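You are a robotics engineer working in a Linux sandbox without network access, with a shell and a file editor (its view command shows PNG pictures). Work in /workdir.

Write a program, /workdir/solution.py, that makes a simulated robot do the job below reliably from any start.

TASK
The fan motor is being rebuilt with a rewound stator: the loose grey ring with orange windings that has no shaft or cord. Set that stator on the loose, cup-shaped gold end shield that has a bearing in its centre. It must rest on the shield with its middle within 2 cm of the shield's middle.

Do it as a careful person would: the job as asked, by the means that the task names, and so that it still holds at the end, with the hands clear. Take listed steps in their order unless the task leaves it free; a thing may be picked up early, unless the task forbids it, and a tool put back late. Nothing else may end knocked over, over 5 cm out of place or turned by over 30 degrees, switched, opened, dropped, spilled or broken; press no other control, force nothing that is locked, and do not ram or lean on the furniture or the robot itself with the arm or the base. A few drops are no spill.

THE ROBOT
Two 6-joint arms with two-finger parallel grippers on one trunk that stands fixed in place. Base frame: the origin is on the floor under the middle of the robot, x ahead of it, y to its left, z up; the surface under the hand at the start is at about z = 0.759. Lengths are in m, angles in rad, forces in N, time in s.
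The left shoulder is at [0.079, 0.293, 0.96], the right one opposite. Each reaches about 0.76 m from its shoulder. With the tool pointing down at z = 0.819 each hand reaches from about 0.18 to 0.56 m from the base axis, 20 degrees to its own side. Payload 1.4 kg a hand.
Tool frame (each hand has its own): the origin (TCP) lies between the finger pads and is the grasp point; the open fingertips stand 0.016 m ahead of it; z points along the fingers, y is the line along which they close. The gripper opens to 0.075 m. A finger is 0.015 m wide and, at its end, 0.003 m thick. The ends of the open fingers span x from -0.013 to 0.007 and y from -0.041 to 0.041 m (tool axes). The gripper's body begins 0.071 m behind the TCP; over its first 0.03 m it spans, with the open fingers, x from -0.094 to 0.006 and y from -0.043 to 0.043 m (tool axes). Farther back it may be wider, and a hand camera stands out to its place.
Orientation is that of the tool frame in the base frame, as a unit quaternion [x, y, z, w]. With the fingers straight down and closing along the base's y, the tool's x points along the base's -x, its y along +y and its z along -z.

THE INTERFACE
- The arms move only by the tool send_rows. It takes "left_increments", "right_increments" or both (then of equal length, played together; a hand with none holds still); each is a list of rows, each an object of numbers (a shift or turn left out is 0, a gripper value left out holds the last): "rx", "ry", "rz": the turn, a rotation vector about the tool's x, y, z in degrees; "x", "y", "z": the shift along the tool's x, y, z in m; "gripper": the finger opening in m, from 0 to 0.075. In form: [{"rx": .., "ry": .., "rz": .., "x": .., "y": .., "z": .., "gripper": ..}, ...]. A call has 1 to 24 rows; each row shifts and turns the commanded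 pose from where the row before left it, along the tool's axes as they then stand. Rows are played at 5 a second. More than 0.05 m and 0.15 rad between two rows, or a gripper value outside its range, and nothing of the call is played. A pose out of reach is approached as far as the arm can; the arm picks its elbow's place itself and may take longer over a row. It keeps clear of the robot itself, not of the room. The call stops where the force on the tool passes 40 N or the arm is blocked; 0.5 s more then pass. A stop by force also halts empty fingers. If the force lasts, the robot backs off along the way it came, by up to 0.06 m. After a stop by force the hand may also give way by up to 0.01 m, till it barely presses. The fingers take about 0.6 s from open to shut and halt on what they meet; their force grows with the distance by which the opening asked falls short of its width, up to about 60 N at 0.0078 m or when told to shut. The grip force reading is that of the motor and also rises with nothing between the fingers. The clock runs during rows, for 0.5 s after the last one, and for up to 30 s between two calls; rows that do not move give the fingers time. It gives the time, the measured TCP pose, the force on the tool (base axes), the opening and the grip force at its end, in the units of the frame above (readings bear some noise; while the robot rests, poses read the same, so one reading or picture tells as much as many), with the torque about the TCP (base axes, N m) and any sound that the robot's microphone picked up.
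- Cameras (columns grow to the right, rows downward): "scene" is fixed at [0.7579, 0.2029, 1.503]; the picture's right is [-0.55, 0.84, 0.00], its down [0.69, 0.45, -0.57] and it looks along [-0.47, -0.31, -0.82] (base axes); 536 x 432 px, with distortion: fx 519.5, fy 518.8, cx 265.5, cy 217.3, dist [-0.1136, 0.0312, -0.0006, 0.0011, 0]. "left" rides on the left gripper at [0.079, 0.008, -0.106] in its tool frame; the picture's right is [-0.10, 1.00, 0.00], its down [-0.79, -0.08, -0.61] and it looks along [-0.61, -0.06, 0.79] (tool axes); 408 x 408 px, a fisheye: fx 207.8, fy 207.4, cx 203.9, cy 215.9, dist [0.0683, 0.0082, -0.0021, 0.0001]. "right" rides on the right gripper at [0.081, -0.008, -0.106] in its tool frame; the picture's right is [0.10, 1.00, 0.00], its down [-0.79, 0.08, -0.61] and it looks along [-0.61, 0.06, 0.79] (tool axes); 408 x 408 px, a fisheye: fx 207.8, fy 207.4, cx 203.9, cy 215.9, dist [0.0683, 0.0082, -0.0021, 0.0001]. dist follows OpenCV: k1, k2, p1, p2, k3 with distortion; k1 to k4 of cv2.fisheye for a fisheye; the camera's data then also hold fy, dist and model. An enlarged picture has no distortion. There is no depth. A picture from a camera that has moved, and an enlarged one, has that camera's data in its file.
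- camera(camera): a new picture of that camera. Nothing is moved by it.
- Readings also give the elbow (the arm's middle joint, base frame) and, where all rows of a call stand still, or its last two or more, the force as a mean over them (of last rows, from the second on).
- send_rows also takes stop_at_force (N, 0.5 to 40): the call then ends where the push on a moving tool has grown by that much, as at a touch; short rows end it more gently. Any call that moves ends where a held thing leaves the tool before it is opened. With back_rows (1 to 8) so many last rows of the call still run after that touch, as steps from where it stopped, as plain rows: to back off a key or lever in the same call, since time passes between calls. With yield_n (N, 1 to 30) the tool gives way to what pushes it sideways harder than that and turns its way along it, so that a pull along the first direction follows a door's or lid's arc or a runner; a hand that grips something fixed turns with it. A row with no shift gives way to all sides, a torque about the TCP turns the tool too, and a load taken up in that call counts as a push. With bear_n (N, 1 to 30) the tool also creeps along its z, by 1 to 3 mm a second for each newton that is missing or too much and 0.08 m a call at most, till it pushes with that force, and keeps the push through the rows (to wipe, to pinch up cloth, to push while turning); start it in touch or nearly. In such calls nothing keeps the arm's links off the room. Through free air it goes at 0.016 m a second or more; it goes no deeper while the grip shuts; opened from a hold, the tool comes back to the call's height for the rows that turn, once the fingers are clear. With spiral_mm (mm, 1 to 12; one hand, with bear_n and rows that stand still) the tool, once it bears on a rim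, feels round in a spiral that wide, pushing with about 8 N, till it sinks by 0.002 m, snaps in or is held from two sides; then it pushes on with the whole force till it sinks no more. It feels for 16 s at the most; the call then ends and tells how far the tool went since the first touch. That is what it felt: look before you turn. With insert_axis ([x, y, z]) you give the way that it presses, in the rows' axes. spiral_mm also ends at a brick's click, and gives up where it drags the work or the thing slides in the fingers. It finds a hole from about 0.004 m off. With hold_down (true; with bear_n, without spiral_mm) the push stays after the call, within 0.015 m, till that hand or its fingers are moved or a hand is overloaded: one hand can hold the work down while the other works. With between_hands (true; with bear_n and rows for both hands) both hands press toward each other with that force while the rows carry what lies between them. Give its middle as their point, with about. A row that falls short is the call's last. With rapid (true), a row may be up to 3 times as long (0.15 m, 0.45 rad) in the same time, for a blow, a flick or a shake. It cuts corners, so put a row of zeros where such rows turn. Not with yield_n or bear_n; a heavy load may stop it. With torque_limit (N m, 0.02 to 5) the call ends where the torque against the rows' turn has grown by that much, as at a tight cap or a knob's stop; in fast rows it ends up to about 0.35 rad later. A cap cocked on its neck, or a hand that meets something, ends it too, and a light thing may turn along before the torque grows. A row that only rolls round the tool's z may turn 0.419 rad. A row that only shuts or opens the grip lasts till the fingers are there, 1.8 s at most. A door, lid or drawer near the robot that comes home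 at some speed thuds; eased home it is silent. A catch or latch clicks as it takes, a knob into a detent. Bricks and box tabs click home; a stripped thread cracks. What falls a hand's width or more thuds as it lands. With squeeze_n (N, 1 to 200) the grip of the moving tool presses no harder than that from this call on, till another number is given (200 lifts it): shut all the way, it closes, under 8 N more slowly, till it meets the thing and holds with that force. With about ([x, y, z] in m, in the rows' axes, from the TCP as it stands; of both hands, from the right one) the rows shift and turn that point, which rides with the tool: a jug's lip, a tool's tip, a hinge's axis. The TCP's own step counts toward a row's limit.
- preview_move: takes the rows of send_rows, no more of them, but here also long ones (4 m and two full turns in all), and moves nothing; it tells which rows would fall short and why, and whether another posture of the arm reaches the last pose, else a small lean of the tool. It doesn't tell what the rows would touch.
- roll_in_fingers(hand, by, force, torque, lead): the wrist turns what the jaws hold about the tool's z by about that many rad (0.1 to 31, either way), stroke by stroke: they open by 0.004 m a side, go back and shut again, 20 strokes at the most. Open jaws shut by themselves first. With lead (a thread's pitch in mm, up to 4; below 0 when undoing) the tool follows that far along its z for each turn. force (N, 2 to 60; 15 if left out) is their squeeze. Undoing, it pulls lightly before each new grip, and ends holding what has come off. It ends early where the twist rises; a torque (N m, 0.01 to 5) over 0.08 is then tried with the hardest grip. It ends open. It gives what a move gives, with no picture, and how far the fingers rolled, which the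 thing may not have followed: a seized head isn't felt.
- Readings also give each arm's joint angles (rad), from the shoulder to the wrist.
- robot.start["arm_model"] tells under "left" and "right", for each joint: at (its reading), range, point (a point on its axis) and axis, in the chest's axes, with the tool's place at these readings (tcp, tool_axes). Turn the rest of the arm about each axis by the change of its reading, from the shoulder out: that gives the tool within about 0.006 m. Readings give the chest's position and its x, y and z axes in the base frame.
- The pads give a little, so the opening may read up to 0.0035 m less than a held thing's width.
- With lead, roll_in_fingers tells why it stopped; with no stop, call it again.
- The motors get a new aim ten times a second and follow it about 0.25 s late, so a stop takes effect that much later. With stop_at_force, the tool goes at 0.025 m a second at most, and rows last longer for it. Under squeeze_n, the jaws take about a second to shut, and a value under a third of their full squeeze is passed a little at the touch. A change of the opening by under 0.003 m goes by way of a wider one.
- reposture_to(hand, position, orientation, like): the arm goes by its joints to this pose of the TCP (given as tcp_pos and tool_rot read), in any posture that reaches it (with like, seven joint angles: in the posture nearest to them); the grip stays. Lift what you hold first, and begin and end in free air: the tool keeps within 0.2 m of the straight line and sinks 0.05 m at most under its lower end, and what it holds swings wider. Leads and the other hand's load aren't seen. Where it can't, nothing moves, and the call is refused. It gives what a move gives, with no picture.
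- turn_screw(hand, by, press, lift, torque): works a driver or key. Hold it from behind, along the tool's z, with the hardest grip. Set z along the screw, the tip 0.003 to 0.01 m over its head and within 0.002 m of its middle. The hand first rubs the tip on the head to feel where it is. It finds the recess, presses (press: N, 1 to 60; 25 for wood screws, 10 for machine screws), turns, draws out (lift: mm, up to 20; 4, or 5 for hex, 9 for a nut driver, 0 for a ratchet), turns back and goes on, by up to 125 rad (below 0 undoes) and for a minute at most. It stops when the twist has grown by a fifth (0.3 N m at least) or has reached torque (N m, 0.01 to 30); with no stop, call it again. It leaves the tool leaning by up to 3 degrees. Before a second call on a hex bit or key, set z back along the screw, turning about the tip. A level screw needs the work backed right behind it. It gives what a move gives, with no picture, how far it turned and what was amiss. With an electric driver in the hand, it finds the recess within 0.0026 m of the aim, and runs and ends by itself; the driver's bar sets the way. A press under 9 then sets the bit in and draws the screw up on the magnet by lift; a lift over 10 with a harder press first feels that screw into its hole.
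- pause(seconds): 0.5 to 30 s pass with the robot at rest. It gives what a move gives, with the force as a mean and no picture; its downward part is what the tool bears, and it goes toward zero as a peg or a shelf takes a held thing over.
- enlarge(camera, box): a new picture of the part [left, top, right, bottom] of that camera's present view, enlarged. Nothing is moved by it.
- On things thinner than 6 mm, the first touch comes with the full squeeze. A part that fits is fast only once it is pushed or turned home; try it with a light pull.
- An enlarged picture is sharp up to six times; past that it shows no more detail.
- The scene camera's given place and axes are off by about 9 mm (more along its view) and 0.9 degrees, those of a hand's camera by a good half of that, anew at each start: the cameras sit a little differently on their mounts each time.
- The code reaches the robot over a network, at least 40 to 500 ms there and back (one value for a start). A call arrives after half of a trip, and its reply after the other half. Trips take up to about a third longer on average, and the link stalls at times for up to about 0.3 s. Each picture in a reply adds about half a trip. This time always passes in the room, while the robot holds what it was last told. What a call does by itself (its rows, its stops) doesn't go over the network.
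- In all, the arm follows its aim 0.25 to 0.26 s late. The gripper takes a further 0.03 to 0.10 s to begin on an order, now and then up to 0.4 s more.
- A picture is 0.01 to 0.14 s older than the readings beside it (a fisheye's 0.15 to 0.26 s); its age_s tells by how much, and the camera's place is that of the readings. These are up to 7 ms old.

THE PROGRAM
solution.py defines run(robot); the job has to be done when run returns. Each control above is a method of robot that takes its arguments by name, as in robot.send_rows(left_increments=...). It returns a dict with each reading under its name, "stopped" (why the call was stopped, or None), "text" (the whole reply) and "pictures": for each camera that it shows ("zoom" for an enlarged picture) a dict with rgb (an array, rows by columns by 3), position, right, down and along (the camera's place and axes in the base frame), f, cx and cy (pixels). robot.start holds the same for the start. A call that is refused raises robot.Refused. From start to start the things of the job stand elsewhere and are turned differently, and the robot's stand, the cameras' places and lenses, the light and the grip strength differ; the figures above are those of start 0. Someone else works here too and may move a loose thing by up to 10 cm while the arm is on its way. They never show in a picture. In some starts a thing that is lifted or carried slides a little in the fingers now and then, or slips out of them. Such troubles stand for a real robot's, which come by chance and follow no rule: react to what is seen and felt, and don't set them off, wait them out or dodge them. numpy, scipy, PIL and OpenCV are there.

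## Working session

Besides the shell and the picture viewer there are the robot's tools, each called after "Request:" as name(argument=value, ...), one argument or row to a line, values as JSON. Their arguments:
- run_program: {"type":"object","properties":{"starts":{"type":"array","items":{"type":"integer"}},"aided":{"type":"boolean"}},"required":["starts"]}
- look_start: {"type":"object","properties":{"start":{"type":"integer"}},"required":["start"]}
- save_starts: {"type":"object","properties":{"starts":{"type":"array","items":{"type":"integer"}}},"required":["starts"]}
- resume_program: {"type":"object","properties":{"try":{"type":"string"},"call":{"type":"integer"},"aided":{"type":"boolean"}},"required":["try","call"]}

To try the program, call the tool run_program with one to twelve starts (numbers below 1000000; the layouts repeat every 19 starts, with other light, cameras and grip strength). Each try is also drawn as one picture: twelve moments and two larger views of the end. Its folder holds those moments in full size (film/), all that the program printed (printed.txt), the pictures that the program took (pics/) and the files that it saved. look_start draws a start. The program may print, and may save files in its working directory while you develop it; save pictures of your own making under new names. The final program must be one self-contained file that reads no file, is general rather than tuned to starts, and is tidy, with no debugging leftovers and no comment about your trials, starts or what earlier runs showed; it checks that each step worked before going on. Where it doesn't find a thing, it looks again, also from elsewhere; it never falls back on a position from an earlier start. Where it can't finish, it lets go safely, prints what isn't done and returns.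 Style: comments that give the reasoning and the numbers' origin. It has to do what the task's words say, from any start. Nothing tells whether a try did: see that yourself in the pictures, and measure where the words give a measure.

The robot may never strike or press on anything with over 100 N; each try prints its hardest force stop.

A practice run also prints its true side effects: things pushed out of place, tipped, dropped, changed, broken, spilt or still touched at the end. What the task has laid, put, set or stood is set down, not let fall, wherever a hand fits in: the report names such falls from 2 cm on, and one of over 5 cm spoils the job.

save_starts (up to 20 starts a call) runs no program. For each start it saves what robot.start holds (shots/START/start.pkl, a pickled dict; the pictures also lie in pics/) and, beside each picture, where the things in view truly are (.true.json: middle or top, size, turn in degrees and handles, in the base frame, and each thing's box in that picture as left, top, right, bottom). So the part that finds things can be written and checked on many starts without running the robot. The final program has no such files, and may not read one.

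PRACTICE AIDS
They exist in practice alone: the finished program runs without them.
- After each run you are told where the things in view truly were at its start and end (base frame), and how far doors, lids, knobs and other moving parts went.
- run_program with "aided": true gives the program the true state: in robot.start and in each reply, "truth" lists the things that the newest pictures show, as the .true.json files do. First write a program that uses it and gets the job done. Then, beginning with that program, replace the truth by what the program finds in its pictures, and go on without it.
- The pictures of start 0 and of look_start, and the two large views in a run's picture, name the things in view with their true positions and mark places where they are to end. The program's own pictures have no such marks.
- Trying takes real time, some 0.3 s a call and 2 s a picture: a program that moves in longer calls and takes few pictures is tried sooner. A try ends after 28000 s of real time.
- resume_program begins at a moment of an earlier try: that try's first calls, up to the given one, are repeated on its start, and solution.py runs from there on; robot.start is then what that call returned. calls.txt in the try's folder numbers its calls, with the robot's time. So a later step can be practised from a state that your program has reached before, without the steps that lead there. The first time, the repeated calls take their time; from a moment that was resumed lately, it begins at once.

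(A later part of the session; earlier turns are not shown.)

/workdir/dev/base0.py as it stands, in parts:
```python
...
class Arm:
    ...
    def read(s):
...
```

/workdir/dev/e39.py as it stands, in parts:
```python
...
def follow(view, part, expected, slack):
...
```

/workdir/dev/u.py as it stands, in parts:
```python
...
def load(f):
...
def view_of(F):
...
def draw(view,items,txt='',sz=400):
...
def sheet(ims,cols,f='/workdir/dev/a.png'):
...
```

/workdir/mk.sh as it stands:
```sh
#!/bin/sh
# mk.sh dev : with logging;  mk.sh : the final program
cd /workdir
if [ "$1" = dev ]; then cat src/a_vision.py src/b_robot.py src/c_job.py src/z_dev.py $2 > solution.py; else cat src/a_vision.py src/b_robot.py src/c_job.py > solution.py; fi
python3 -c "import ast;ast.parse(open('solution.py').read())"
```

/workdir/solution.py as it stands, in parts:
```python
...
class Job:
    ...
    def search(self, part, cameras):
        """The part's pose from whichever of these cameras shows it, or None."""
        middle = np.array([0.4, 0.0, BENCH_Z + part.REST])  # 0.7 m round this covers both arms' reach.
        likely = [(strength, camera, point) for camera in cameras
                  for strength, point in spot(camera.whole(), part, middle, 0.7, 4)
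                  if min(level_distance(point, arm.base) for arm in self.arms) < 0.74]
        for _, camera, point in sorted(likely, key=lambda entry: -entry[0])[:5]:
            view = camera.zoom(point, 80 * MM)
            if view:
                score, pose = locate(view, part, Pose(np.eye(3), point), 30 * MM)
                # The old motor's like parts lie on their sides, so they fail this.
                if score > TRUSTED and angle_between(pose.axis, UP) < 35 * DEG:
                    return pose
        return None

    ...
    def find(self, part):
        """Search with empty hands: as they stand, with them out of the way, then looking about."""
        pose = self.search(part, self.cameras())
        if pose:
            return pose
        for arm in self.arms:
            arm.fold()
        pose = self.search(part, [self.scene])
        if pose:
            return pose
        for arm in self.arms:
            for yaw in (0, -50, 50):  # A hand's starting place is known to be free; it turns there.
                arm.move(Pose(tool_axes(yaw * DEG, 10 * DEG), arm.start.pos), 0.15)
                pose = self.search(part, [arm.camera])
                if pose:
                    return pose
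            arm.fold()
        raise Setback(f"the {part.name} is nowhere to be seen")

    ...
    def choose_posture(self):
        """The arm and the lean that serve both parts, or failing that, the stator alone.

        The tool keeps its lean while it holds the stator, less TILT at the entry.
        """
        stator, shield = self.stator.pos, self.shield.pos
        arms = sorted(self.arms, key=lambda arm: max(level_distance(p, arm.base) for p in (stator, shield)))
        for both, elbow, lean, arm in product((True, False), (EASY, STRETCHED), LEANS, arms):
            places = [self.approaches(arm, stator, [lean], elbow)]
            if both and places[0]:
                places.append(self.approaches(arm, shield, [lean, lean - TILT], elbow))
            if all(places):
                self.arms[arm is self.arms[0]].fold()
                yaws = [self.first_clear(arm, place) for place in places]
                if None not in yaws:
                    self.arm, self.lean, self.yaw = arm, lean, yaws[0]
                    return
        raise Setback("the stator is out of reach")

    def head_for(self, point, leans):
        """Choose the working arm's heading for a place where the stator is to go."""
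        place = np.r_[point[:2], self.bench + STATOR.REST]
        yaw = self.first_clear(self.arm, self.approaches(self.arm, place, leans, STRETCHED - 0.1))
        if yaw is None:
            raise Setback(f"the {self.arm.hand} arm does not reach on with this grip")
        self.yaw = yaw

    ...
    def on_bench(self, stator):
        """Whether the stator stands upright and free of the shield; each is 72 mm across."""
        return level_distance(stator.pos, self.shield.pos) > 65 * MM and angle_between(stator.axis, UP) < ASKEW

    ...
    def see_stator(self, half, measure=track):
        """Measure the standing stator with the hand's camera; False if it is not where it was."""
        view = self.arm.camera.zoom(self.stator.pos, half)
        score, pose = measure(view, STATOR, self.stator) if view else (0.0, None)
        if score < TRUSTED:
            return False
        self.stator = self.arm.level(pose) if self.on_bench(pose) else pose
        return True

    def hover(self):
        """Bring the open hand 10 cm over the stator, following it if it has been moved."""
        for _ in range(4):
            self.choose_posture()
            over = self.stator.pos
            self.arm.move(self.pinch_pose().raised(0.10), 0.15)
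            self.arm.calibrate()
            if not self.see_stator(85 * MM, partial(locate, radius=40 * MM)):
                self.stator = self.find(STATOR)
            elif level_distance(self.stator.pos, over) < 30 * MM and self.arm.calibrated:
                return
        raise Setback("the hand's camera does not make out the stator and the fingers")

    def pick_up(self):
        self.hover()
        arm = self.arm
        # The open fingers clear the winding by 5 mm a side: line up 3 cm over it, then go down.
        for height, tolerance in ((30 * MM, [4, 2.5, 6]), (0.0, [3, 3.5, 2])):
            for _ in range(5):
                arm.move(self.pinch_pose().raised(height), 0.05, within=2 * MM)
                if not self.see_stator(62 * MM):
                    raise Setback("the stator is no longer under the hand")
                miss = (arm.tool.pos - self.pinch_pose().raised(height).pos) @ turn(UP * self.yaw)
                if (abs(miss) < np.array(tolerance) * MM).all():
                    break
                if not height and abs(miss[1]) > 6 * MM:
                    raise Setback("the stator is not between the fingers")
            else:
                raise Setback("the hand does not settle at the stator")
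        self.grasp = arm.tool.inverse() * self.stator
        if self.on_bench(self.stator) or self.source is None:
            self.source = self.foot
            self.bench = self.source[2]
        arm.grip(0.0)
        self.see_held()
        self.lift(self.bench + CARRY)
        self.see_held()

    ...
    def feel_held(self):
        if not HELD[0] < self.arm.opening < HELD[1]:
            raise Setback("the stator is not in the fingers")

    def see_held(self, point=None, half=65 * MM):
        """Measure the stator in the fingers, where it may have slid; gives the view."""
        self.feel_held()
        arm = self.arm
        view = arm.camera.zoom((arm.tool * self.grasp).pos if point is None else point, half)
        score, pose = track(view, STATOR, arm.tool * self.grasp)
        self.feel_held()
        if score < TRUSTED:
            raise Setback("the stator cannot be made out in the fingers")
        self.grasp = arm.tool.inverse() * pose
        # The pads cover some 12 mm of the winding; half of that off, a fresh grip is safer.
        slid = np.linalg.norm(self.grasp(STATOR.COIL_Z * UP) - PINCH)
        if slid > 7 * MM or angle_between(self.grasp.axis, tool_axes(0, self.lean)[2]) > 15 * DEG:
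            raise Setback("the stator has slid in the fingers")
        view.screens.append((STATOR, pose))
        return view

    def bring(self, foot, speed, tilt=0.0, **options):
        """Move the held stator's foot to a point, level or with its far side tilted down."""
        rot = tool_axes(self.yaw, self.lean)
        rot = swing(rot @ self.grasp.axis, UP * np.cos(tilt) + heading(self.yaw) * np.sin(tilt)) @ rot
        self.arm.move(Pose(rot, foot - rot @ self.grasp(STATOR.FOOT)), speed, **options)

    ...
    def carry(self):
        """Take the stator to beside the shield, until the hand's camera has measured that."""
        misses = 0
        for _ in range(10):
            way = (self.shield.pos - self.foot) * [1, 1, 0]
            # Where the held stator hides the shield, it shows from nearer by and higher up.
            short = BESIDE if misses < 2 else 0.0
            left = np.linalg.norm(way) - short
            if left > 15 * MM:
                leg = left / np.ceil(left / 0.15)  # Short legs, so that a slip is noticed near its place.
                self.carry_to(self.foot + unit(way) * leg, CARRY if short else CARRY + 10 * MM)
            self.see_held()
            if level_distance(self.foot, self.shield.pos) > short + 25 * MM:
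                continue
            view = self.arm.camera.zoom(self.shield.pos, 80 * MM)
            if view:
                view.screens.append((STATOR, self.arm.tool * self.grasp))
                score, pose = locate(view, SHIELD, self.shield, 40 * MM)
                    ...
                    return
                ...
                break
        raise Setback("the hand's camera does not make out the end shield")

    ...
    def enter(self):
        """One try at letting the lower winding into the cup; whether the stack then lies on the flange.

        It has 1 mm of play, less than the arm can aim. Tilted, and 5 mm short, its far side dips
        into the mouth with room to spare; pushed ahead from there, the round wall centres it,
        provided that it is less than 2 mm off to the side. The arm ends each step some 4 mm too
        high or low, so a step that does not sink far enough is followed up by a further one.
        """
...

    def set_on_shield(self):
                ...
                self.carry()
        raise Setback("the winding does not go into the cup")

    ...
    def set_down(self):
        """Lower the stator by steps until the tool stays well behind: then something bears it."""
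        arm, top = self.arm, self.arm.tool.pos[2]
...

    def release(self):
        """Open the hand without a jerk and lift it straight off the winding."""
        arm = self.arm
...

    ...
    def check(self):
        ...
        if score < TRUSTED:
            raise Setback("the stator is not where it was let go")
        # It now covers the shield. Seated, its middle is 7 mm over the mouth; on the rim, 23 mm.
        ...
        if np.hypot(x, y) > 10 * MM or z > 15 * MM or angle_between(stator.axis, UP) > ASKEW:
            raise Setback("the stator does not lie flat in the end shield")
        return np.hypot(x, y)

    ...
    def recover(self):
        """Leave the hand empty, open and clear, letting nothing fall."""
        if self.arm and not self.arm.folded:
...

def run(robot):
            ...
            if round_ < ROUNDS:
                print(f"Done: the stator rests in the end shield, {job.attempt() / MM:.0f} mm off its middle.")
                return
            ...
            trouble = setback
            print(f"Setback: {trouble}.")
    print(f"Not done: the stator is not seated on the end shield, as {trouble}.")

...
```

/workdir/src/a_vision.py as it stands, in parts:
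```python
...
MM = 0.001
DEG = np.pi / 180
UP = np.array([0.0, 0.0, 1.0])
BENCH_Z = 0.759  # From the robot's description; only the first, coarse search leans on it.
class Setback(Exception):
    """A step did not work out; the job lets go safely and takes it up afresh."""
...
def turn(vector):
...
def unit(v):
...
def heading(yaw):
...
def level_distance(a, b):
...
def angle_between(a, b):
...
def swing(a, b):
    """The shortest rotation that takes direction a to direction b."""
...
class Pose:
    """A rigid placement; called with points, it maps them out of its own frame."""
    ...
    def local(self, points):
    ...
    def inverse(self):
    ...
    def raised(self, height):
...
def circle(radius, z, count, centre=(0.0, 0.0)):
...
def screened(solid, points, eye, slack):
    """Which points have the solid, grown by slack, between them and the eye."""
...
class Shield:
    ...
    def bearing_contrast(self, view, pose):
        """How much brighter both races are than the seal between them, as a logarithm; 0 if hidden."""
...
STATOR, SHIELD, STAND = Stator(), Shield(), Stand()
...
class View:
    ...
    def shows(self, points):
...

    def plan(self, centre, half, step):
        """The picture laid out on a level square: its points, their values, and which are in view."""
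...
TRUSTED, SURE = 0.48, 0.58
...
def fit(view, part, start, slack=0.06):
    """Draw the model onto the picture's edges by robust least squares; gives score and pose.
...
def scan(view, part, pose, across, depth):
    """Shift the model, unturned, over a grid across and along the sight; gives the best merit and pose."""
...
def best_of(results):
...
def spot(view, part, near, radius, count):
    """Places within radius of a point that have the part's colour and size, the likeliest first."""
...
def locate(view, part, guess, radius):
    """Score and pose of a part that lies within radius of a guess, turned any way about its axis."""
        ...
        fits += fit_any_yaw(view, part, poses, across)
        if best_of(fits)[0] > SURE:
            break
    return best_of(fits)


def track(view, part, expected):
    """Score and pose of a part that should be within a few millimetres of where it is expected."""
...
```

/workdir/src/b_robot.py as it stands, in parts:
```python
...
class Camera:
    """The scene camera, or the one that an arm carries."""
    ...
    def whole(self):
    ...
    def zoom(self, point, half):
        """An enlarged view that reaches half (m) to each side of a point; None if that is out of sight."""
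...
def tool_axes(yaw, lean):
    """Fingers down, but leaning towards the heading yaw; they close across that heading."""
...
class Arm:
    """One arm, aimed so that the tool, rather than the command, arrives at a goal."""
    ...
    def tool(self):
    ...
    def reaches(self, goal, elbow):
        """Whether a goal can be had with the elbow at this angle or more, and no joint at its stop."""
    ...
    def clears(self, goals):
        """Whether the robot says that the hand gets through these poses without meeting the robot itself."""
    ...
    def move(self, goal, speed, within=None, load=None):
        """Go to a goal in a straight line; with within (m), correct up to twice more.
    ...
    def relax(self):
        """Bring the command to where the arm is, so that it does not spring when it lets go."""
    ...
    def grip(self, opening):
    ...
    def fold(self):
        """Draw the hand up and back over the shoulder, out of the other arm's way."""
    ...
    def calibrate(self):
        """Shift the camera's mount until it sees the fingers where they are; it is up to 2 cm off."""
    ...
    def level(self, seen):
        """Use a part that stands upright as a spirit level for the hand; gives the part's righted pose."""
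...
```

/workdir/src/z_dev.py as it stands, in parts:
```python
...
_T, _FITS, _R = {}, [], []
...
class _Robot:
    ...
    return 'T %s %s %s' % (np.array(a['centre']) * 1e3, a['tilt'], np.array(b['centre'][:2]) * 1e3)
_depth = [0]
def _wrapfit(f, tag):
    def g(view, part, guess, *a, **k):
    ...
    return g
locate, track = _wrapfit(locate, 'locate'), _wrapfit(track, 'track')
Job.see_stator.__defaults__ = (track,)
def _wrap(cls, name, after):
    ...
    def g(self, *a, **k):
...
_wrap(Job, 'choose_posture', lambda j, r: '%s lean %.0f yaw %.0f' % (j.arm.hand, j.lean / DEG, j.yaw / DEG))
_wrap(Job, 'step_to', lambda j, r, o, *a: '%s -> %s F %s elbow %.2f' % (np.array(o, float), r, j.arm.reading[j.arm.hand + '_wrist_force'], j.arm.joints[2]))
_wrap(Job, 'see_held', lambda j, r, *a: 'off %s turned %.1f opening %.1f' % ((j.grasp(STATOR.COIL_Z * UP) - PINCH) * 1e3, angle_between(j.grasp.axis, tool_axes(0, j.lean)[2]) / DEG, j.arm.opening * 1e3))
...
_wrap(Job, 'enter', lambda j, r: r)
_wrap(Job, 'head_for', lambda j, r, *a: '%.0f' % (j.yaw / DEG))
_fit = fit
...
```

View /workdir/dev/a.png

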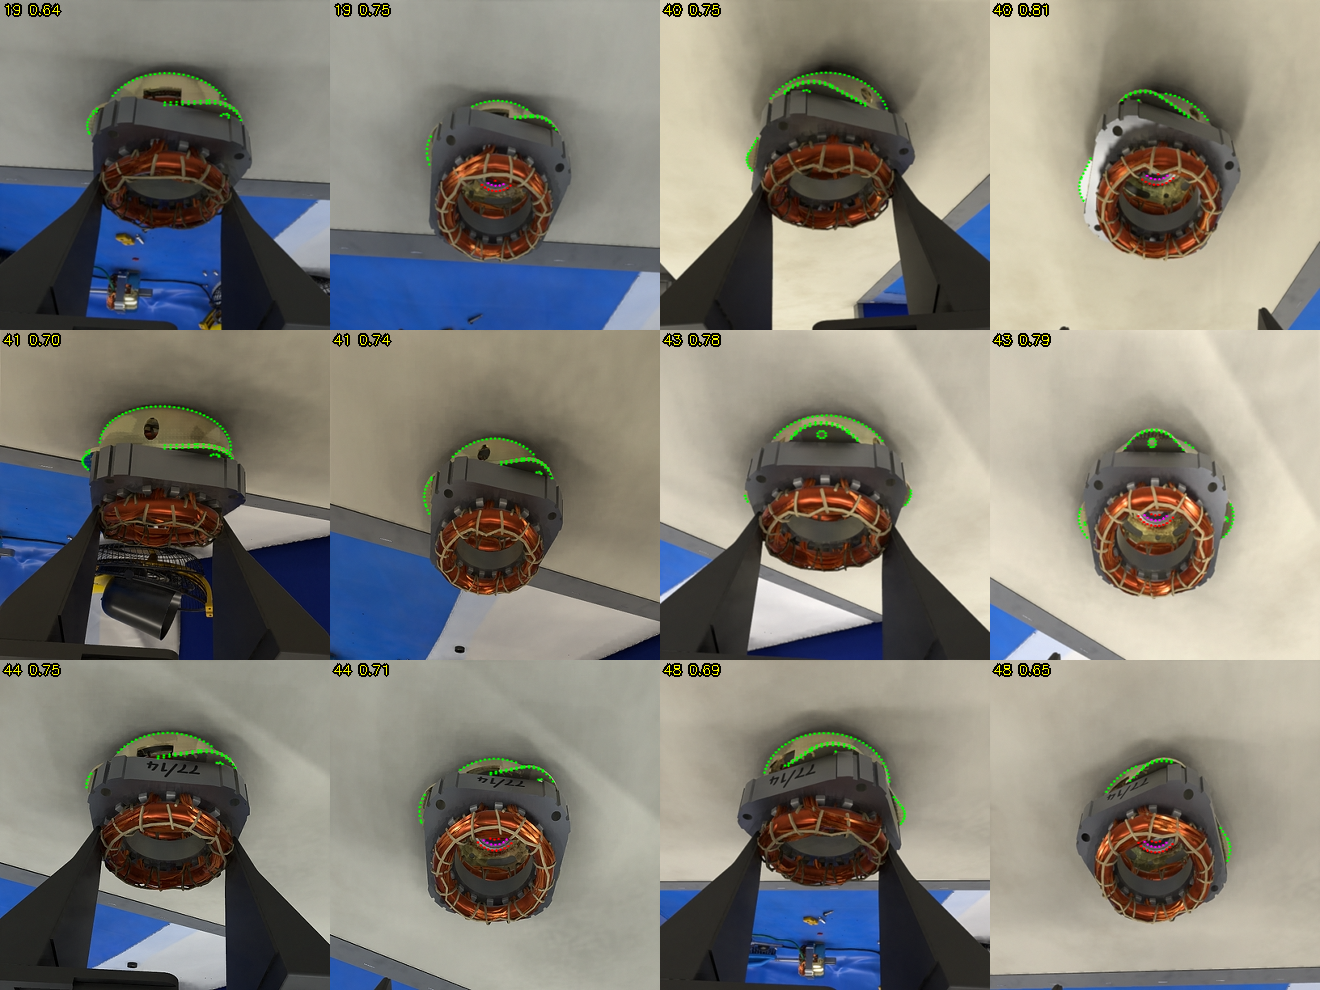

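```bash
cd /workdir && cp -r src src_v2 && python3 - <<'E'
import re
p='src/a_vision.py'; s=open(p).read()
old=s[s.index('def track(view'):]
new='''def follow(view, part, expected):
    """Score and pose of a part that is within 6 mm of where it is expected, and hardly turned."""
    starts = expected, scan(view, part, expected, 6 * MM, 6 * MM)[1]
    return best_of([fit(view, part, start, 0.03) for start in starts])


def track(view, part, expected):
    """Like follow, but looks 3 cm round if the part is not plainly there."""
    best = follow(view, part, expected)
    return best if best[0] > SURE else best_of([best, locate(view, part, expected, 30 * MM)])
'''
s=s.replace(old,new)
s=s.replace('''        if best_of(fits)[0] > SURE:
            break
    return best_of(fits)
''','''        fits.append(fit(view, part, best_of(fits)[1]))  # From a poor seed, one fit does not get all the way.
        if best_of(fits)[0] > SURE:
            break
    return best_of(fits)
''')
s=s.replace('''    def plan(self, centre''','''    def at_height(self, pose, height):
        """A pose slid along the line of sight, where a picture tells least, to a height that is known."""
        ray = pose.pos - self.eye
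        return Pose(pose.rot, self.eye + ray * (height - self.eye[2]) / ray[2])

    def plan(self, centre''')
open(p,'w').write(s)
E
cd dev && OMP_NUM_THREADS=1 python3 e38.py
```

```text
stator 171 [28.3 37.9 56.6 61.1 65.4 68.9 78.2] wrong [37.9 45.  51.1 52.1]
   20:0 locate 0.69 [-10.9  -0.4 -30.2] tilt 2/0 b 0.00
   26:43 track 0.58 [  7.2 -20.4 -46.9] tilt 3/0 b 0.00
   20:0 locate 0.69 [-10.9  -0.4 -30.2] tilt 2/0 b 0.00
   20:5 locate 0.34 [  9.4  -9.1 -26.5] tilt 22/0 b 0.00
   20:22 track 0.43 [ 3.   8.9 -0.5] tilt 16/11 b 0.00
   20:23 locate 0.65 [-12.6  -1.2 -27. ] tilt 11/12 b 0.00
   20:26 locate 0.31 [30.9 21.4  2.2] tilt 19/12 b 0.00
   20:38 locate 0.49 [  1.5 -11.1  -7.3] tilt 16/12 b 0.00
   40:0 locate 0.50 [ -9.5   8.8 -16.9] tilt 1/0 b 0.00
   40:17 locate 0.37 [-42.5  18.4   6.9] tilt 15/0 b 0.00
   47:6 track 0.39 [ 23.3 -25.7  -2.9] tilt 19/0 b 0.00
   50:2 locate 0.28 [ 24.7   7.  -42.9] tilt 19/0 b 0.00
  absent [('20:25', 0.51, 20, 0.0), ('20:27', 0.0, 0, 0.0), ('20:30', 0.0, 0, 0.0), ('20:31', 0.0, 0, 0.0), ('20:33', 0.35, 19, 0.0), ('20:34', 0.44, 2, 0.0), ('20:36', 0.37, 2, 0.0), ('20:37', 0.34, 8, 0.0), ('20:39', 0.37, 20, 0.0), ('20:40', 0.51, 18, 0.0), ('20:41', 0.33, 17, 0.0), ('40:2', 0.41, 18, 0.0), ('40:3', 0.42, 1, 0.0), ('40:4', 0.32, 18, 0.0), ('40:6', 0.37, 1, 0.0), ('40:7', 0.41, 0, 0.0), ('40:8', 0.39, 1, 0.0), ('40:12', 0.33, 16, 0.0), ('40:14', 0.47, 19, 0.0)]
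end shield 62 [29.  47.4 56.3 61.3 64.9 67.3 75.9] wrong [44.8 49.7 52.7 53.3]
   19:8 locate 0.63 [0.1 0.2 2.1] tilt 0/0 b 0.38
   19:9 locate 0.62 [0.9 0.7 1.6] tilt 1/0 b 0.36
   20:50 locate 0.29 [27.9 24.3 16.7] tilt 2/2 b 0.11
   20:56 locate 0.46 [-0.2  2.9  2.8] tilt 1/0 b 0.52
   40:47 locate 0.60 [-0.3 -4.7  1. ] tilt 2/0 b 0.00
   41:1 locate 0.66 [ 9.4  5.5 -4. ] tilt 0/0 b 0.29
   43:1 locate 0.73 [  0.1 -26.7   7.6] tilt 4/0 b 0.63
   48:12 track 0.53 [ 2.5 -0.2  1.5] tilt 1/0 b 0.00
   50:1 locate 0.71 [-12.6  -8.5  -6.8] tilt 0/0 b 0.32
  absent [('19:1', 0.3, 2, -0.03), ('20:49', 0.12, 1, -0.0), ('20:51', 0.38, 2, 0.0), ('20:52', 0.28, 0, 0.0), ('20:53', 0.27, 3, -0.01), ('42:18', 0.31, 2, 0.1), ('47:1', 0.51, 2, -0.05)]
[0.0, 0.11, 0.29, 0.32, 0.36, 0.38, 0.43, 0.5, 0.5, 0.52, 0.53, 0.54, 0.63, 0.65, 0.66, 0.68, 0.69, 0.69, 0.7, 0.7, 0.7, 0.7, 0.72, 0.72, 0.73, 0.74, 0.75, 0.75, 0.75, 0.76, 0.77, 0.78, 0.79, 0.79, 0.8, 0.8, 0.8]
```

```bash
cd /workdir/dev && cat > e40.py <<'E'
from u import *
S=pickle.load(open('set.pkl','rb')); R=pickle.load(open('res.pkl','rb'))
ims=[]
for F,r in zip(S,R):
    if r['part']=='stator' and r['there'] and r['s']<.52:
        v=view_of(F); g=Pose(*F['guess']); c=np.array(F['truth']['rewound stator']['centre'])
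        s,p=locate(v,STATOR,Pose(np.eye(3),np.r_[g.pos[:2],.782]),.04)
        print(r['id'],(g.pos-c)*1e3,'%.2f'%s,(p.pos-c)*1e3)
        ims.append(draw(v,[(STATOR,p)],'%s %.2f'%(r['id'][9:],s),400))
sheet(ims,4)
E
OMP_NUM_THREADS=1 python3 e40.py
```

```text
016_start20:5 [ -4.6   4.  -30.1] 0.68 [ 0.5 -8.5  3.6]
016_start20:22 [5.9 9.1 1.1] 0.41 [ 29.8  28.4 -22.3]
016_start20:26 [ 47.  25. -18.] 0.34 [ -5.9   1.5 -28.9]
016_start20:38 [  8.  -2. -18.] 0.49 [  1.5 -11.1  -7.3]
016_start40:0 [-3. 11.  0.] 0.50 [ -9.5   8.8 -16.9]
016_start40:17 [-42.  17.   0.] 0.37 [-42.5  18.4   6.9]
016_start47:6 [ -3.  -15.4   5. ] 0.39 [ 16.4 -21.8   2.8]
016_start50:2 [-15.3  -8.7 -13.5] 0.51 [8.7 5.3 2.5]
```

View /workdir/dev/a.png

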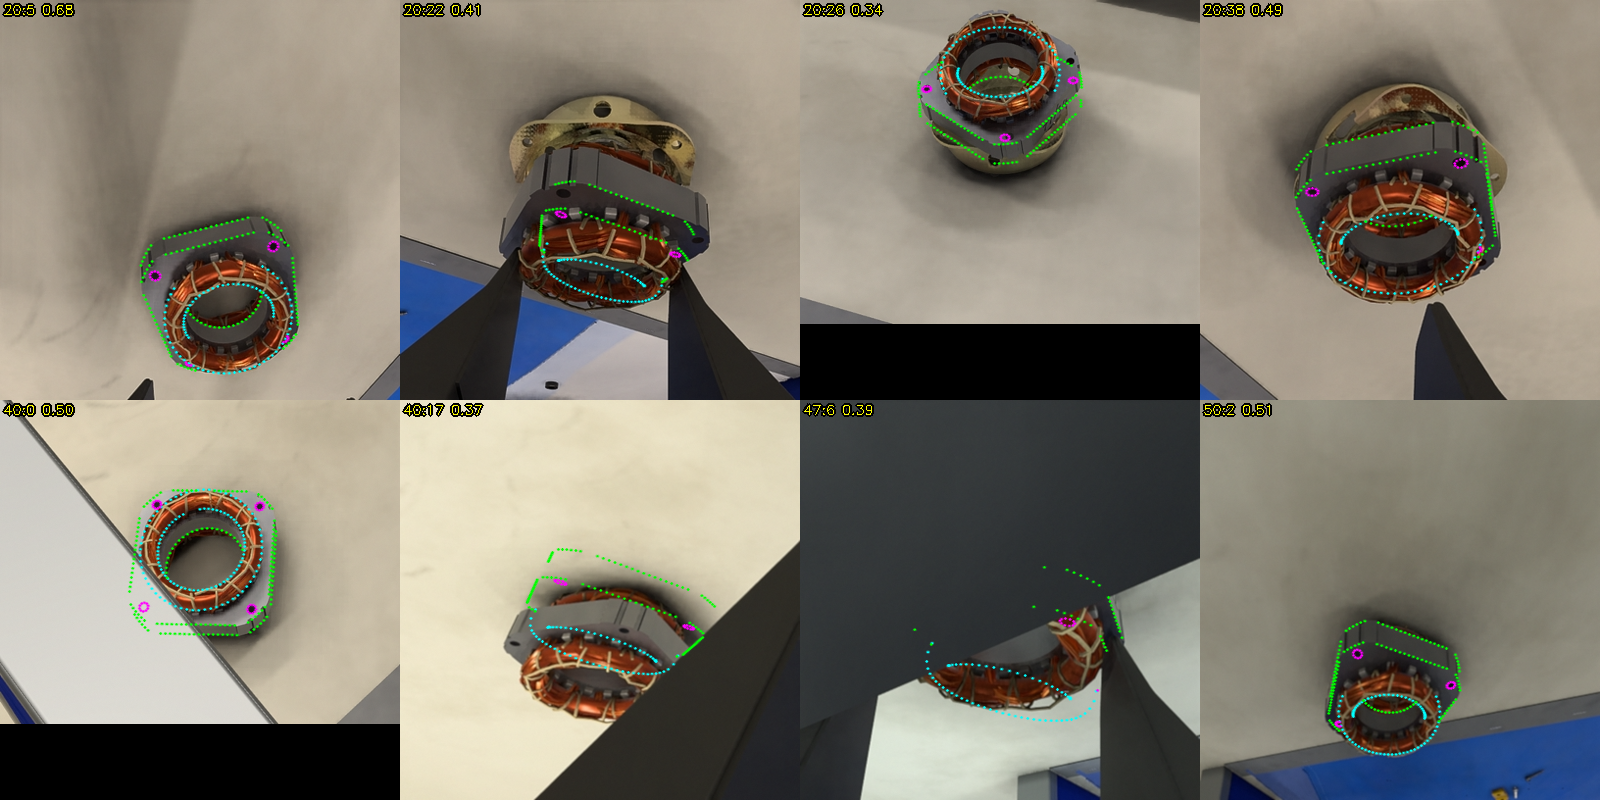

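```bash
cd /workdir && cat > src/c_job.py <<'E'


# ---------------------------------------------------------------- The job

# Where the middle of the upper winding is pinched, in the tool frame. This centres it on the pads
# and leaves the fingertips 1 to 3 mm over the stack at any lean that is used.
PINCH = np.array([0, 0, 10.7]) * MM
HELD = (54 * MM, 68 * MM)  # Openings that mean the winding: 64 mm wide, less the give of the pads.
# A lean of 20 degrees keeps the gripper's body from overhanging the stator, and lets the camera look
# under it. More lean reaches farther, until at 48 degrees the camera comes down to the height of
# the parts; less lean keeps the hand and its sight off the robot's own stand.
LEANS = np.array([20, 24, 28, 32, 36, 40, 44, 48, 10, 0, -10]) * DEG
# The least elbow angle, and the radius round a part that the stand may not hide. The first pair
# leaves 4 cm of reach to spare, the second 1 cm; the straighter the arm, the worse it aims.
EASY, TIGHT = (1.0, 36 * MM), (0.6, 10 * MM)
CARRY = 38 * MM  # Height of the stator's foot: 14 mm more than the shield, yet no great fall.
BEYOND = 40 * MM  # Held this far past the shield, the stator lets the camera see the bearing.
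BESIDE = 0.10  # At this distance the parts' corners are 1 cm apart.
TILT = 8 * DEG  # For the entry; the winding's 1 mm of play in the cup allows 15 degrees.
# Where the tool has to get at a place: how far past it, how high over the bench, how much tilted.
TO_PASS = [(0.0, 0.075, 0.0)]
TO_STAND = [(0.0, 0.10, 0.0), (0.0, 0.043, 0.0)]
TO_ENTER = [(BEYOND, 0.085, 0.0), (0.0, 0.085, TILT), (0.0, 0.05, TILT), (0.0, 0.05, 0.0)]
SEATED = (STATOR.STACK - STATOR.REST) / MM  # The foot over the cup's mouth with the stack on the flange, in mm.
ASKEW = 8 * DEG  # A part that seems tilted by more truly is: the hand's readings err by 6 at most.
ROUNDS = 8


def upright(pose):
    return angle_between(pose.axis, UP) < ASKEW


class Job:
    def __init__(self, robot):
        self.arms = [Arm(robot, "right"), Arm(robot, "left")]
        self.scene = Camera(robot, "scene")
        self.arm = None  # The working arm, with its lean and the heading of its tool.
        self.lean = self.yaw = 0.0
        self.stator = self.shield = None  # Their poses as last seen.
        self.grasp = None  # The stator's pose in the tool frame while it is held.
        self.bench = BENCH_Z  # Its height as the working arm reads it.
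        self.source = None  # Where the stator last stood on the bench.

    # ------------------------------------------------------------ Searching

    def genuine(self, view, part, score, pose):
        """Whether a fit is of the part itself, and not of clutter or of a part that is like it."""
        if part is SHIELD:  # Other gold cups have no bearing, whose races are half as bright again as its seal.
            return score > TRUSTED and upright(pose) and SHIELD.bearing_contrast(view, pose) > 0.2
        # The old motor's stator lies on its side. Only the shield can hold the loose one askew.
        on_shield = self.shield and level_distance(pose.pos, self.shield.pos) < BESIDE
        return score > (TRUSTED if upright(pose) or on_shield else SURE) and pose.axis @ UP > np.cos(35 * DEG)

    def search(self, part, cameras):
        """The part's pose from whichever of these cameras shows it, or None."""
        middle = np.array([0.4, 0.0, BENCH_Z + part.REST])  # 0.7 m round this covers both arms' reach.
        likely = [(strength, camera, point) for camera in cameras
                  for strength, point in spot(camera.whole(), part, middle, 0.7, 4)
                  if min(level_distance(point, arm.base) for arm in self.arms) < 0.74]
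        for _, camera, point in sorted(likely, key=lambda entry: -entry[0])[:5]:
            view = camera.zoom(point, 80 * MM)
            if view:
                score, pose = locate(view, part, Pose(np.eye(3), point), 30 * MM)
                if self.genuine(view, part, score, pose):
                    return view.at_height(pose, middle[2]) if upright(pose) else pose
        return None

    def cameras(self):
        return [self.scene] + [arm.camera for arm in self.arms if not arm.folded]

    def find(self, part):
        """Search with empty hands: as they stand, with them out of the way, then looking about."""
        pose = self.search(part, self.cameras())
        if pose:
            return pose
        for arm in self.arms:
            arm.fold()
        pose = self.search(part, [self.scene])
        if pose:
            return pose
        for arm in self.arms:
            for yaw in (0, -50, 50):  # A hand's starting place is known to be free; it turns there.
                arm.move(Pose(tool_axes(yaw * DEG, 10 * DEG), arm.start.pos), 0.15)
                pose = self.search(part, [arm.camera])
                if pose:
                    return pose
            arm.fold()
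        raise Setback(f"the {part.name} is nowhere to be seen")

    # ------------------------------------------------------------ Choosing a posture

    def approaches(self, arm, point, lean, stations, margins):
        """The headings, each with its tool poses, at which the arm reaches and sees a place."""
        elbow, radius = margins
        place, found = np.r_[point[:2], self.bench], []
        ring = place + circle(radius, STATOR.REST, 12)[0]
        for aside in (0, -15, 15, -30, 30, -45, 45):
            yaw = np.arctan2(*(place - arm.base)[1::-1]) + aside * DEG
            poses = [Pose(tool_axes(yaw, lean - tilt), place + past * heading(yaw) + height * UP)
                     for past, height, tilt in stations]
            if not any(screened(STAND, ring, pose(arm.camera.mount.pos), 0.0).any() for pose in poses):
                if not all(arm.reaches(pose, elbow) for pose in poses):
                    break  # Turning farther aside would only shorten the reach.
                found.append((yaw, poses))
        return found

    @staticmethod
    def first_clear(arm, approaches):
        return next((yaw for yaw, poses in approaches if arm.clears(poses)), None)

    def choose_posture(self):
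        """The arm and the lean that serve both parts, or failing that, the stator alone."""
        stator, shield = self.stator.pos, self.shield.pos
        arms = sorted(self.arms, key=lambda arm: max(level_distance(p, arm.base) for p in (stator, shield)))
        for both, margins, lean, arm in product((True, False), (EASY, TIGHT), LEANS, arms):
            places = [self.approaches(arm, stator, lean, TO_STAND, margins)]
            if both and places[0]:
                places.append(self.approaches(arm, shield, lean, TO_ENTER, margins))
            if all(places):
                self.arms[arm is self.arms[0]].fold()
                yaws = [self.first_clear(arm, place) for place in places]
                if None not in yaws:
                    self.arm, self.lean, self.yaw = arm, lean, yaws[0]
                    return
        raise Setback("the stator is out of reach")

    def heading_for(self, point, stations):
        """The working arm's heading for a place, at the lean that keeps the held stator level."""
        lean = np.arctan2(-self.grasp.axis[0], -self.grasp.axis[2])
        for margins in (EASY, TIGHT):
            yaw = self.first_clear(self.arm, self.approaches(self.arm, point, lean, stations, margins))
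            if yaw is not None:
                return yaw
        raise Setback(f"the {self.arm.hand} arm does not reach on with this grip")

    # ------------------------------------------------------------ Picking up

    def on_bench(self, stator):
        """Whether the stator stands upright and free of the shield; each is 72 mm across."""
        return level_distance(stator.pos, self.shield.pos) > 65 * MM and upright(stator)

    def pinch_pose(self):
        rot = swing(UP, self.stator.axis) @ tool_axes(self.yaw, self.lean)
        return Pose(rot, self.stator(STATOR.COIL_Z * UP) - rot @ PINCH)

    def see_stator(self, half, measure=track):
        """Measure the standing stator with the hand's camera; False if it is not where it was."""
        view = self.arm.camera.zoom(self.stator.pos, half)
        score, pose = measure(view, STATOR, self.stator) if view else (0.0, self.stator)
        if not self.genuine(view, STATOR, score, pose):
            return False
        self.stator = self.arm.level(pose) if self.on_bench(pose) else pose
        return True

    def hover(self):
        """Bring the open hand 10 cm over the stator, following it if it has been moved."""
        for _ in range(4):
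            self.choose_posture()
            over = self.stator.pos
            self.arm.move(self.pinch_pose().raised(0.10), 0.15)
            self.arm.calibrate()
            if not self.see_stator(85 * MM, partial(locate, radius=40 * MM)):
                self.stator = self.find(STATOR)
            elif level_distance(self.stator.pos, over) < 30 * MM and self.arm.calibrated:
                return
        raise Setback("the hand's camera does not make out the stator and the fingers")

    def pick_up(self):
        self.hover()
        arm = self.arm
        # The open fingers clear the winding by 5 mm a side: line up 3 cm over it, then go down.
        for height, tolerance in ((30 * MM, [4, 2.5, 6]), (0.0, [3, 3.5, 2])):
            for _ in range(5):
                arm.move(self.pinch_pose().raised(height), 0.05, within=2 * MM)
                if not self.see_stator(62 * MM):
                    raise Setback("the stator is no longer under the hand")
                miss = (arm.tool.pos - self.pinch_pose().raised(height).pos) @ turn(UP * self.yaw)
                if (abs(miss) < np.array(tolerance) * MM).all():
                    break
                if not height and abs(miss[1]) > 6 * MM:
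                    raise Setback("the stator is not between the fingers")
            else:
                raise Setback("the hand does not settle at the stator")
        self.grasp = arm.tool.inverse() * self.stator
        if self.on_bench(self.stator) or self.source is None:
            self.source = self.foot
            self.bench = self.source[2]
        arm.grip(0.0)
        self.see_held()
        self.lift()
        self.see_held()

    # ------------------------------------------------------------ Carrying

    @property
    def foot(self):
        return (self.arm.tool * self.grasp)(STATOR.FOOT)

    def feel_held(self):
        if not HELD[0] < self.arm.opening < HELD[1]:
            raise Setback("the stator is not in the fingers")

    def see_held(self, point=None, half=65 * MM):
        """Measure the stator in the fingers, where it may have slid; gives the view."""
        self.feel_held()
        arm = self.arm
        view = arm.camera.zoom((arm.tool * self.grasp).pos if point is None else point, half)
        score, pose = track(view, STATOR, arm.tool * self.grasp) if view else (0.0, None)
        self.feel_held()
        if score < TRUSTED:
            raise Setback("the stator cannot be made out in the fingers")
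        self.grasp = arm.tool.inverse() * pose
        # The pads cover some 12 mm of the winding; half of that off, a fresh grip is safer.
        slid = np.linalg.norm(self.grasp(STATOR.COIL_Z * UP) - PINCH)
        if slid > 7 * MM or angle_between(self.grasp.axis, tool_axes(0, self.lean)[2]) > 15 * DEG:
            raise Setback("the stator has slid in the fingers")
        view.screens.append((STATOR, pose))
        return view

    def bring(self, foot, speed, tilt=0.0, **options):
        """Move the held stator's foot to a point, level or with its far side tilted down."""
        rot = tool_axes(self.yaw, self.lean)
        rot = swing(rot @ self.grasp.axis, UP * np.cos(tilt) + heading(self.yaw) * np.sin(tilt)) @ rot
        self.arm.move(Pose(rot, foot - rot @ self.grasp(STATOR.FOOT)), speed, **options)

    def lift(self):
        """Raise the foot straight up to the height for carrying, unless it is there already."""
        rise = self.bench + CARRY - self.foot[2]
        if rise > 2 * MM:
            self.arm.move(self.arm.tool.raised(rise), 0.04, within=4 * MM, load=1.0)

    def carry(self, point, stations, look=True):
        """Take the stator to the first of these stations, by short legs, so that a slip shows early."""
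        self.lift()
        legs = int(level_distance(self.foot, point) / 0.15) + 1
        for place in np.linspace(self.foot, point, legs + 1)[1:-1]:
            self.yaw = self.heading_for(place, TO_PASS)
            self.bring(np.r_[place[:2], self.bench + CARRY], 0.1, within=6 * MM)
            if look:
                self.see_held()
        self.yaw = self.heading_for(point, stations)
        self.bring(np.r_[point[:2], self.bench + CARRY] + stations[0][0] * heading(self.yaw), 0.1, within=6 * MM)

    def reach_shield(self):
        """Hold the stator just past the shield and measure that whole, following it if it has been moved."""
        for aside in (0, 0, 1, -1, 0):
            # Where it is not seen, the stator may hide it; so the next looks are from either side.
            aim = self.shield.pos
            self.carry(aim + aside * 60 * MM * heading(self.yaw + np.pi / 2), TO_ENTER)
            view = self.see_held(aim + 15 * MM * heading(self.yaw), 85 * MM)
            score, pose = locate(view, SHIELD, self.shield, 40 * MM)
            if score > TRUSTED and upright(pose):
                self.shield = self.arm.level(pose)
                self.bench = self.shield.pos[2] - SHIELD.REST
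                if not aside and level_distance(self.shield.pos, aim) < 25 * MM:
                    return
            else:
                self.shield = self.search(SHIELD, self.cameras()) or self.shield
        raise Setback("the hand's camera does not make out the end shield")

    # ------------------------------------------------------------ Setting down

    def step_to(self, offset, speed=0.015, tilt=TILT):
        """Bring the foot to an offset from the middle of the cup's mouth, and see where it has got to.

        Both are in mm: ahead, to the left, up. The stator hides most of the shield by now, so the
        shield's height is kept from before, and so is its place if too little of it shows.
        """
        axes = turn(UP * self.yaw)
        self.bring(self.shield.pos + axes @ offset * MM, speed, tilt)
        view = self.see_held(self.shield.pos + 15 * MM * UP, 70 * MM)
        score, pose = follow(view, SHIELD, self.shield)
        if score > SURE:
            self.shield = view.at_height(Pose(swing(pose.axis, UP) @ pose.rot, pose.pos), self.shield.pos[2])
        return (self.foot - self.shield.pos) @ axes / MM

    def dip(self):
        """Hang the tilted winding's far side into the mouth, 5 mm short of its middle; gives the offset.

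        There it has room to spare. The arm ends each step up to 4 mm too high or low, hence the repeats.
        """
        x, y, z = self.step_to([-5, 0, 17], 0.05)
        for _ in range(5):
            if abs(y) > 1.5 or abs(x + 5) > 4:
                x, y, z = self.step_to([np.clip(x, -7, -3), 0, max(z, 12)])
        x, y, z = self.step_to([-5, 0, -2], 0.02)
        for _ in range(3):
            if z > 2 or abs(y) > 1.8:
                x, y, z = self.step_to([min(x, -4), 0, z - 4 * (z > 2)])
        return x, y, z

    def enter(self):
        """One try at letting the lower winding into the cup; whether the stack then lies on the flange.

        It has 1 mm of play, less than the arm can aim. But once it dips in and is pushed ahead, the
        round wall centres it, if it is less than 2.5 mm off to the side. With its near side still on
        the rim, the foot gets no lower than -6; pressing down then would only wedge it.
        """
        x, y, z = self.dip()
        if z > 3 or abs(y) > 2.5:
            return False
        x, y, z = self.step_to([5, -0.5 * y, z - 8], 0.012)
        for ahead, down in ((4, 2), (2, 3)):
            if z > -7:
                x, y, z = self.step_to([x + ahead, 0, z - down])
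        if z > -7:
            return False
        x, y, z = self.step_to([x, y, z - 1], tilt=0.0)
        for _ in range(3):
            if SEATED + 2 < z < -4:
                x, y, z = self.step_to([x, y, min(z - 5, SEATED - 2)], tilt=0.0)
        return abs(z - SEATED) < 5 and np.hypot(x, y) < 6

    def set_on_shield(self):
        for _ in range(5):
            self.reach_shield()
            if self.enter():
                return self.release()
            self.bring(self.foot, 0.015, TILT)  # Back out the way that it went in.
        raise Setback("the winding does not go into the cup")

    def put_aside(self):
        """Stand the held stator on the bench: here, beside the shield, or else where it came from."""
        away = unit((self.source - self.shield.pos) * [1, 1, 0])
        free = level_distance(self.foot, self.shield.pos) > BESIDE
        for place in (self.foot if free else self.shield.pos + BESIDE * away, self.source):
            with suppress(Setback):
                self.carry(place, TO_STAND, look=False)
                return self.set_down()
        self.set_down()

    def set_down(self):
        """Lower the stator by steps until the tool stays well behind: then something bears it."""
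        arm, top = self.arm, self.arm.tool.pos[2]
        for depth in np.arange(6, 120, 6) * MM:
            arm.move(arm.tool.raised(-6 * MM), 0.03)
            if arm.tool.pos[2] - (top - depth) > 14 * MM or arm.opening < HELD[0] / 2:
                return

    def release(self):
        """Open the hand without a jerk and lift it straight off the winding."""
        arm = self.arm
        if self.grasp:
            self.stator, self.grasp = arm.tool * self.grasp, None
        arm.relax()
        arm.grip(Arm.OPEN)
        if arm.tool.pos[2] < self.bench + 0.12:
            arm.move(arm.tool.raised(30 * MM), 0.03)
            arm.move(arm.tool.raised(60 * MM), 0.08)

    # ------------------------------------------------------------ The whole

    def check(self):
        """With the hand clear, measure both parts once more; gives how far the stator is off centre."""
        view = self.arm.camera.zoom(self.stator.pos, 75 * MM)
        score, stator = track(view, STATOR, self.stator) if view else (0.0, None)
        if score < TRUSTED:
            raise Setback("the stator is not where it was let go")
        view.screens.append((STATOR, stator))
        score, shield = follow(view, SHIELD, Pose(self.shield.rot, stator(-STATOR.STACK * UP)))
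        # Seated, the stator's middle is 7 mm over the mouth; wedged askew 17, and on the rim 23.
        x, y, z = shield.local(stator.pos)
        if score < TRUSTED or np.hypot(x, y) > 6 * MM or z > 12 * MM or not upright(stator):
            raise Setback("the stator does not lie flat in the end shield")
        return np.hypot(x, y)

    def attempt(self):
        self.stator = self.find(STATOR)
        # A shield that the stator lies on is hidden; it is measured again once that is lifted.
        if not self.shield or self.on_bench(self.stator):
            self.shield = self.find(SHIELD)
        self.pick_up()
        self.set_on_shield()
        return self.check()

    def recover(self):
        """Leave the hand empty, open and clear, letting nothing fall."""
        if self.arm and not self.arm.folded:
            if self.grasp and self.arm.opening > HELD[0] / 2:
                with suppress(Setback):
                    self.put_aside()
            self.release()


def run(robot):
    job, trouble = Job(robot), None
    for round_ in range(ROUNDS + 1):
        try:
            if trouble:
                job.recover()
            if round_ < ROUNDS:
                print(f"Done: the stator rests in the end shield, {job.attempt() / MM:.0f} mm off its middle.")
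                return
        except (Setback, robot.Refused) as setback:
            trouble = setback
            print(f"Setback: {trouble}.")
    print(f"Not done: the stator is not seated on the end shield, as {trouble}.")
E
python3 - <<'E'
p='/workdir/src/z_dev.py'; s=open(p).read()
s=s.replace("locate, track = _wrapfit(locate, 'locate'), _wrapfit(track, 'track')","locate, track, follow = _wrapfit(locate, 'locate'), _wrapfit(track, 'track'), _wrapfit(follow, 'follow')")
s=s.replace("_wrap(Job, 'head_for', lambda j, r, *a: '%.0f' % (j.yaw / DEG))","_wrap(Job, 'heading_for', lambda j, r, *a: '%.0f' % (r / DEG))")
s=s.replace("""'%s -> %s F %s elbow %.2f' % (np.array(o, float), r, j.arm""","""'%s -> %s true %s F %s elbow %.2f' % (np.array(o, float), r, _off(j), j.arm""")
s=s.replace("_depth = [0]","""def _off(j):
    if 'rewound stator' not in _T or 'front end shield' not in _T: return ''
    a, b = _T['rewound stator'], _T['front end shield']
    return (np.array(a['centre']) - b['centre']) @ turn(UP * j.yaw) * 1e3 - [23 * np.sin(a['tilt'] * DEG), 0, 35]
_depth = [0]""")
open(p,'w').write(s)
E
cd dev && python3 e31.py
```

```text
0 right 32 22 0.4s
1 right 20 -23 0.2s
2 right 40 19 0.4s
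3 right 36 12 0.7s
4 right 20 -25 0.2s
5 right 20 -15 0.2s
6 right 20 -21 0.2s
7 right 20 -71 0.1s
8 right 20 -58 0.2s
9 right 20 -57 0.1s
10 right 24 18 0.3s
11 right 32 15 0.4s
12 right 44 25 0.2s
13 left 28 -43 0.3s
14 right 28 14 0.2s
15 right 28 22 0.1s
16 left 32 -42 0.4s
17 right 36 18 0.2s
18 right 32 29 0.1s
```

```bash
cd /workdir && ./mk.sh dev
```

```text
(no output)
```

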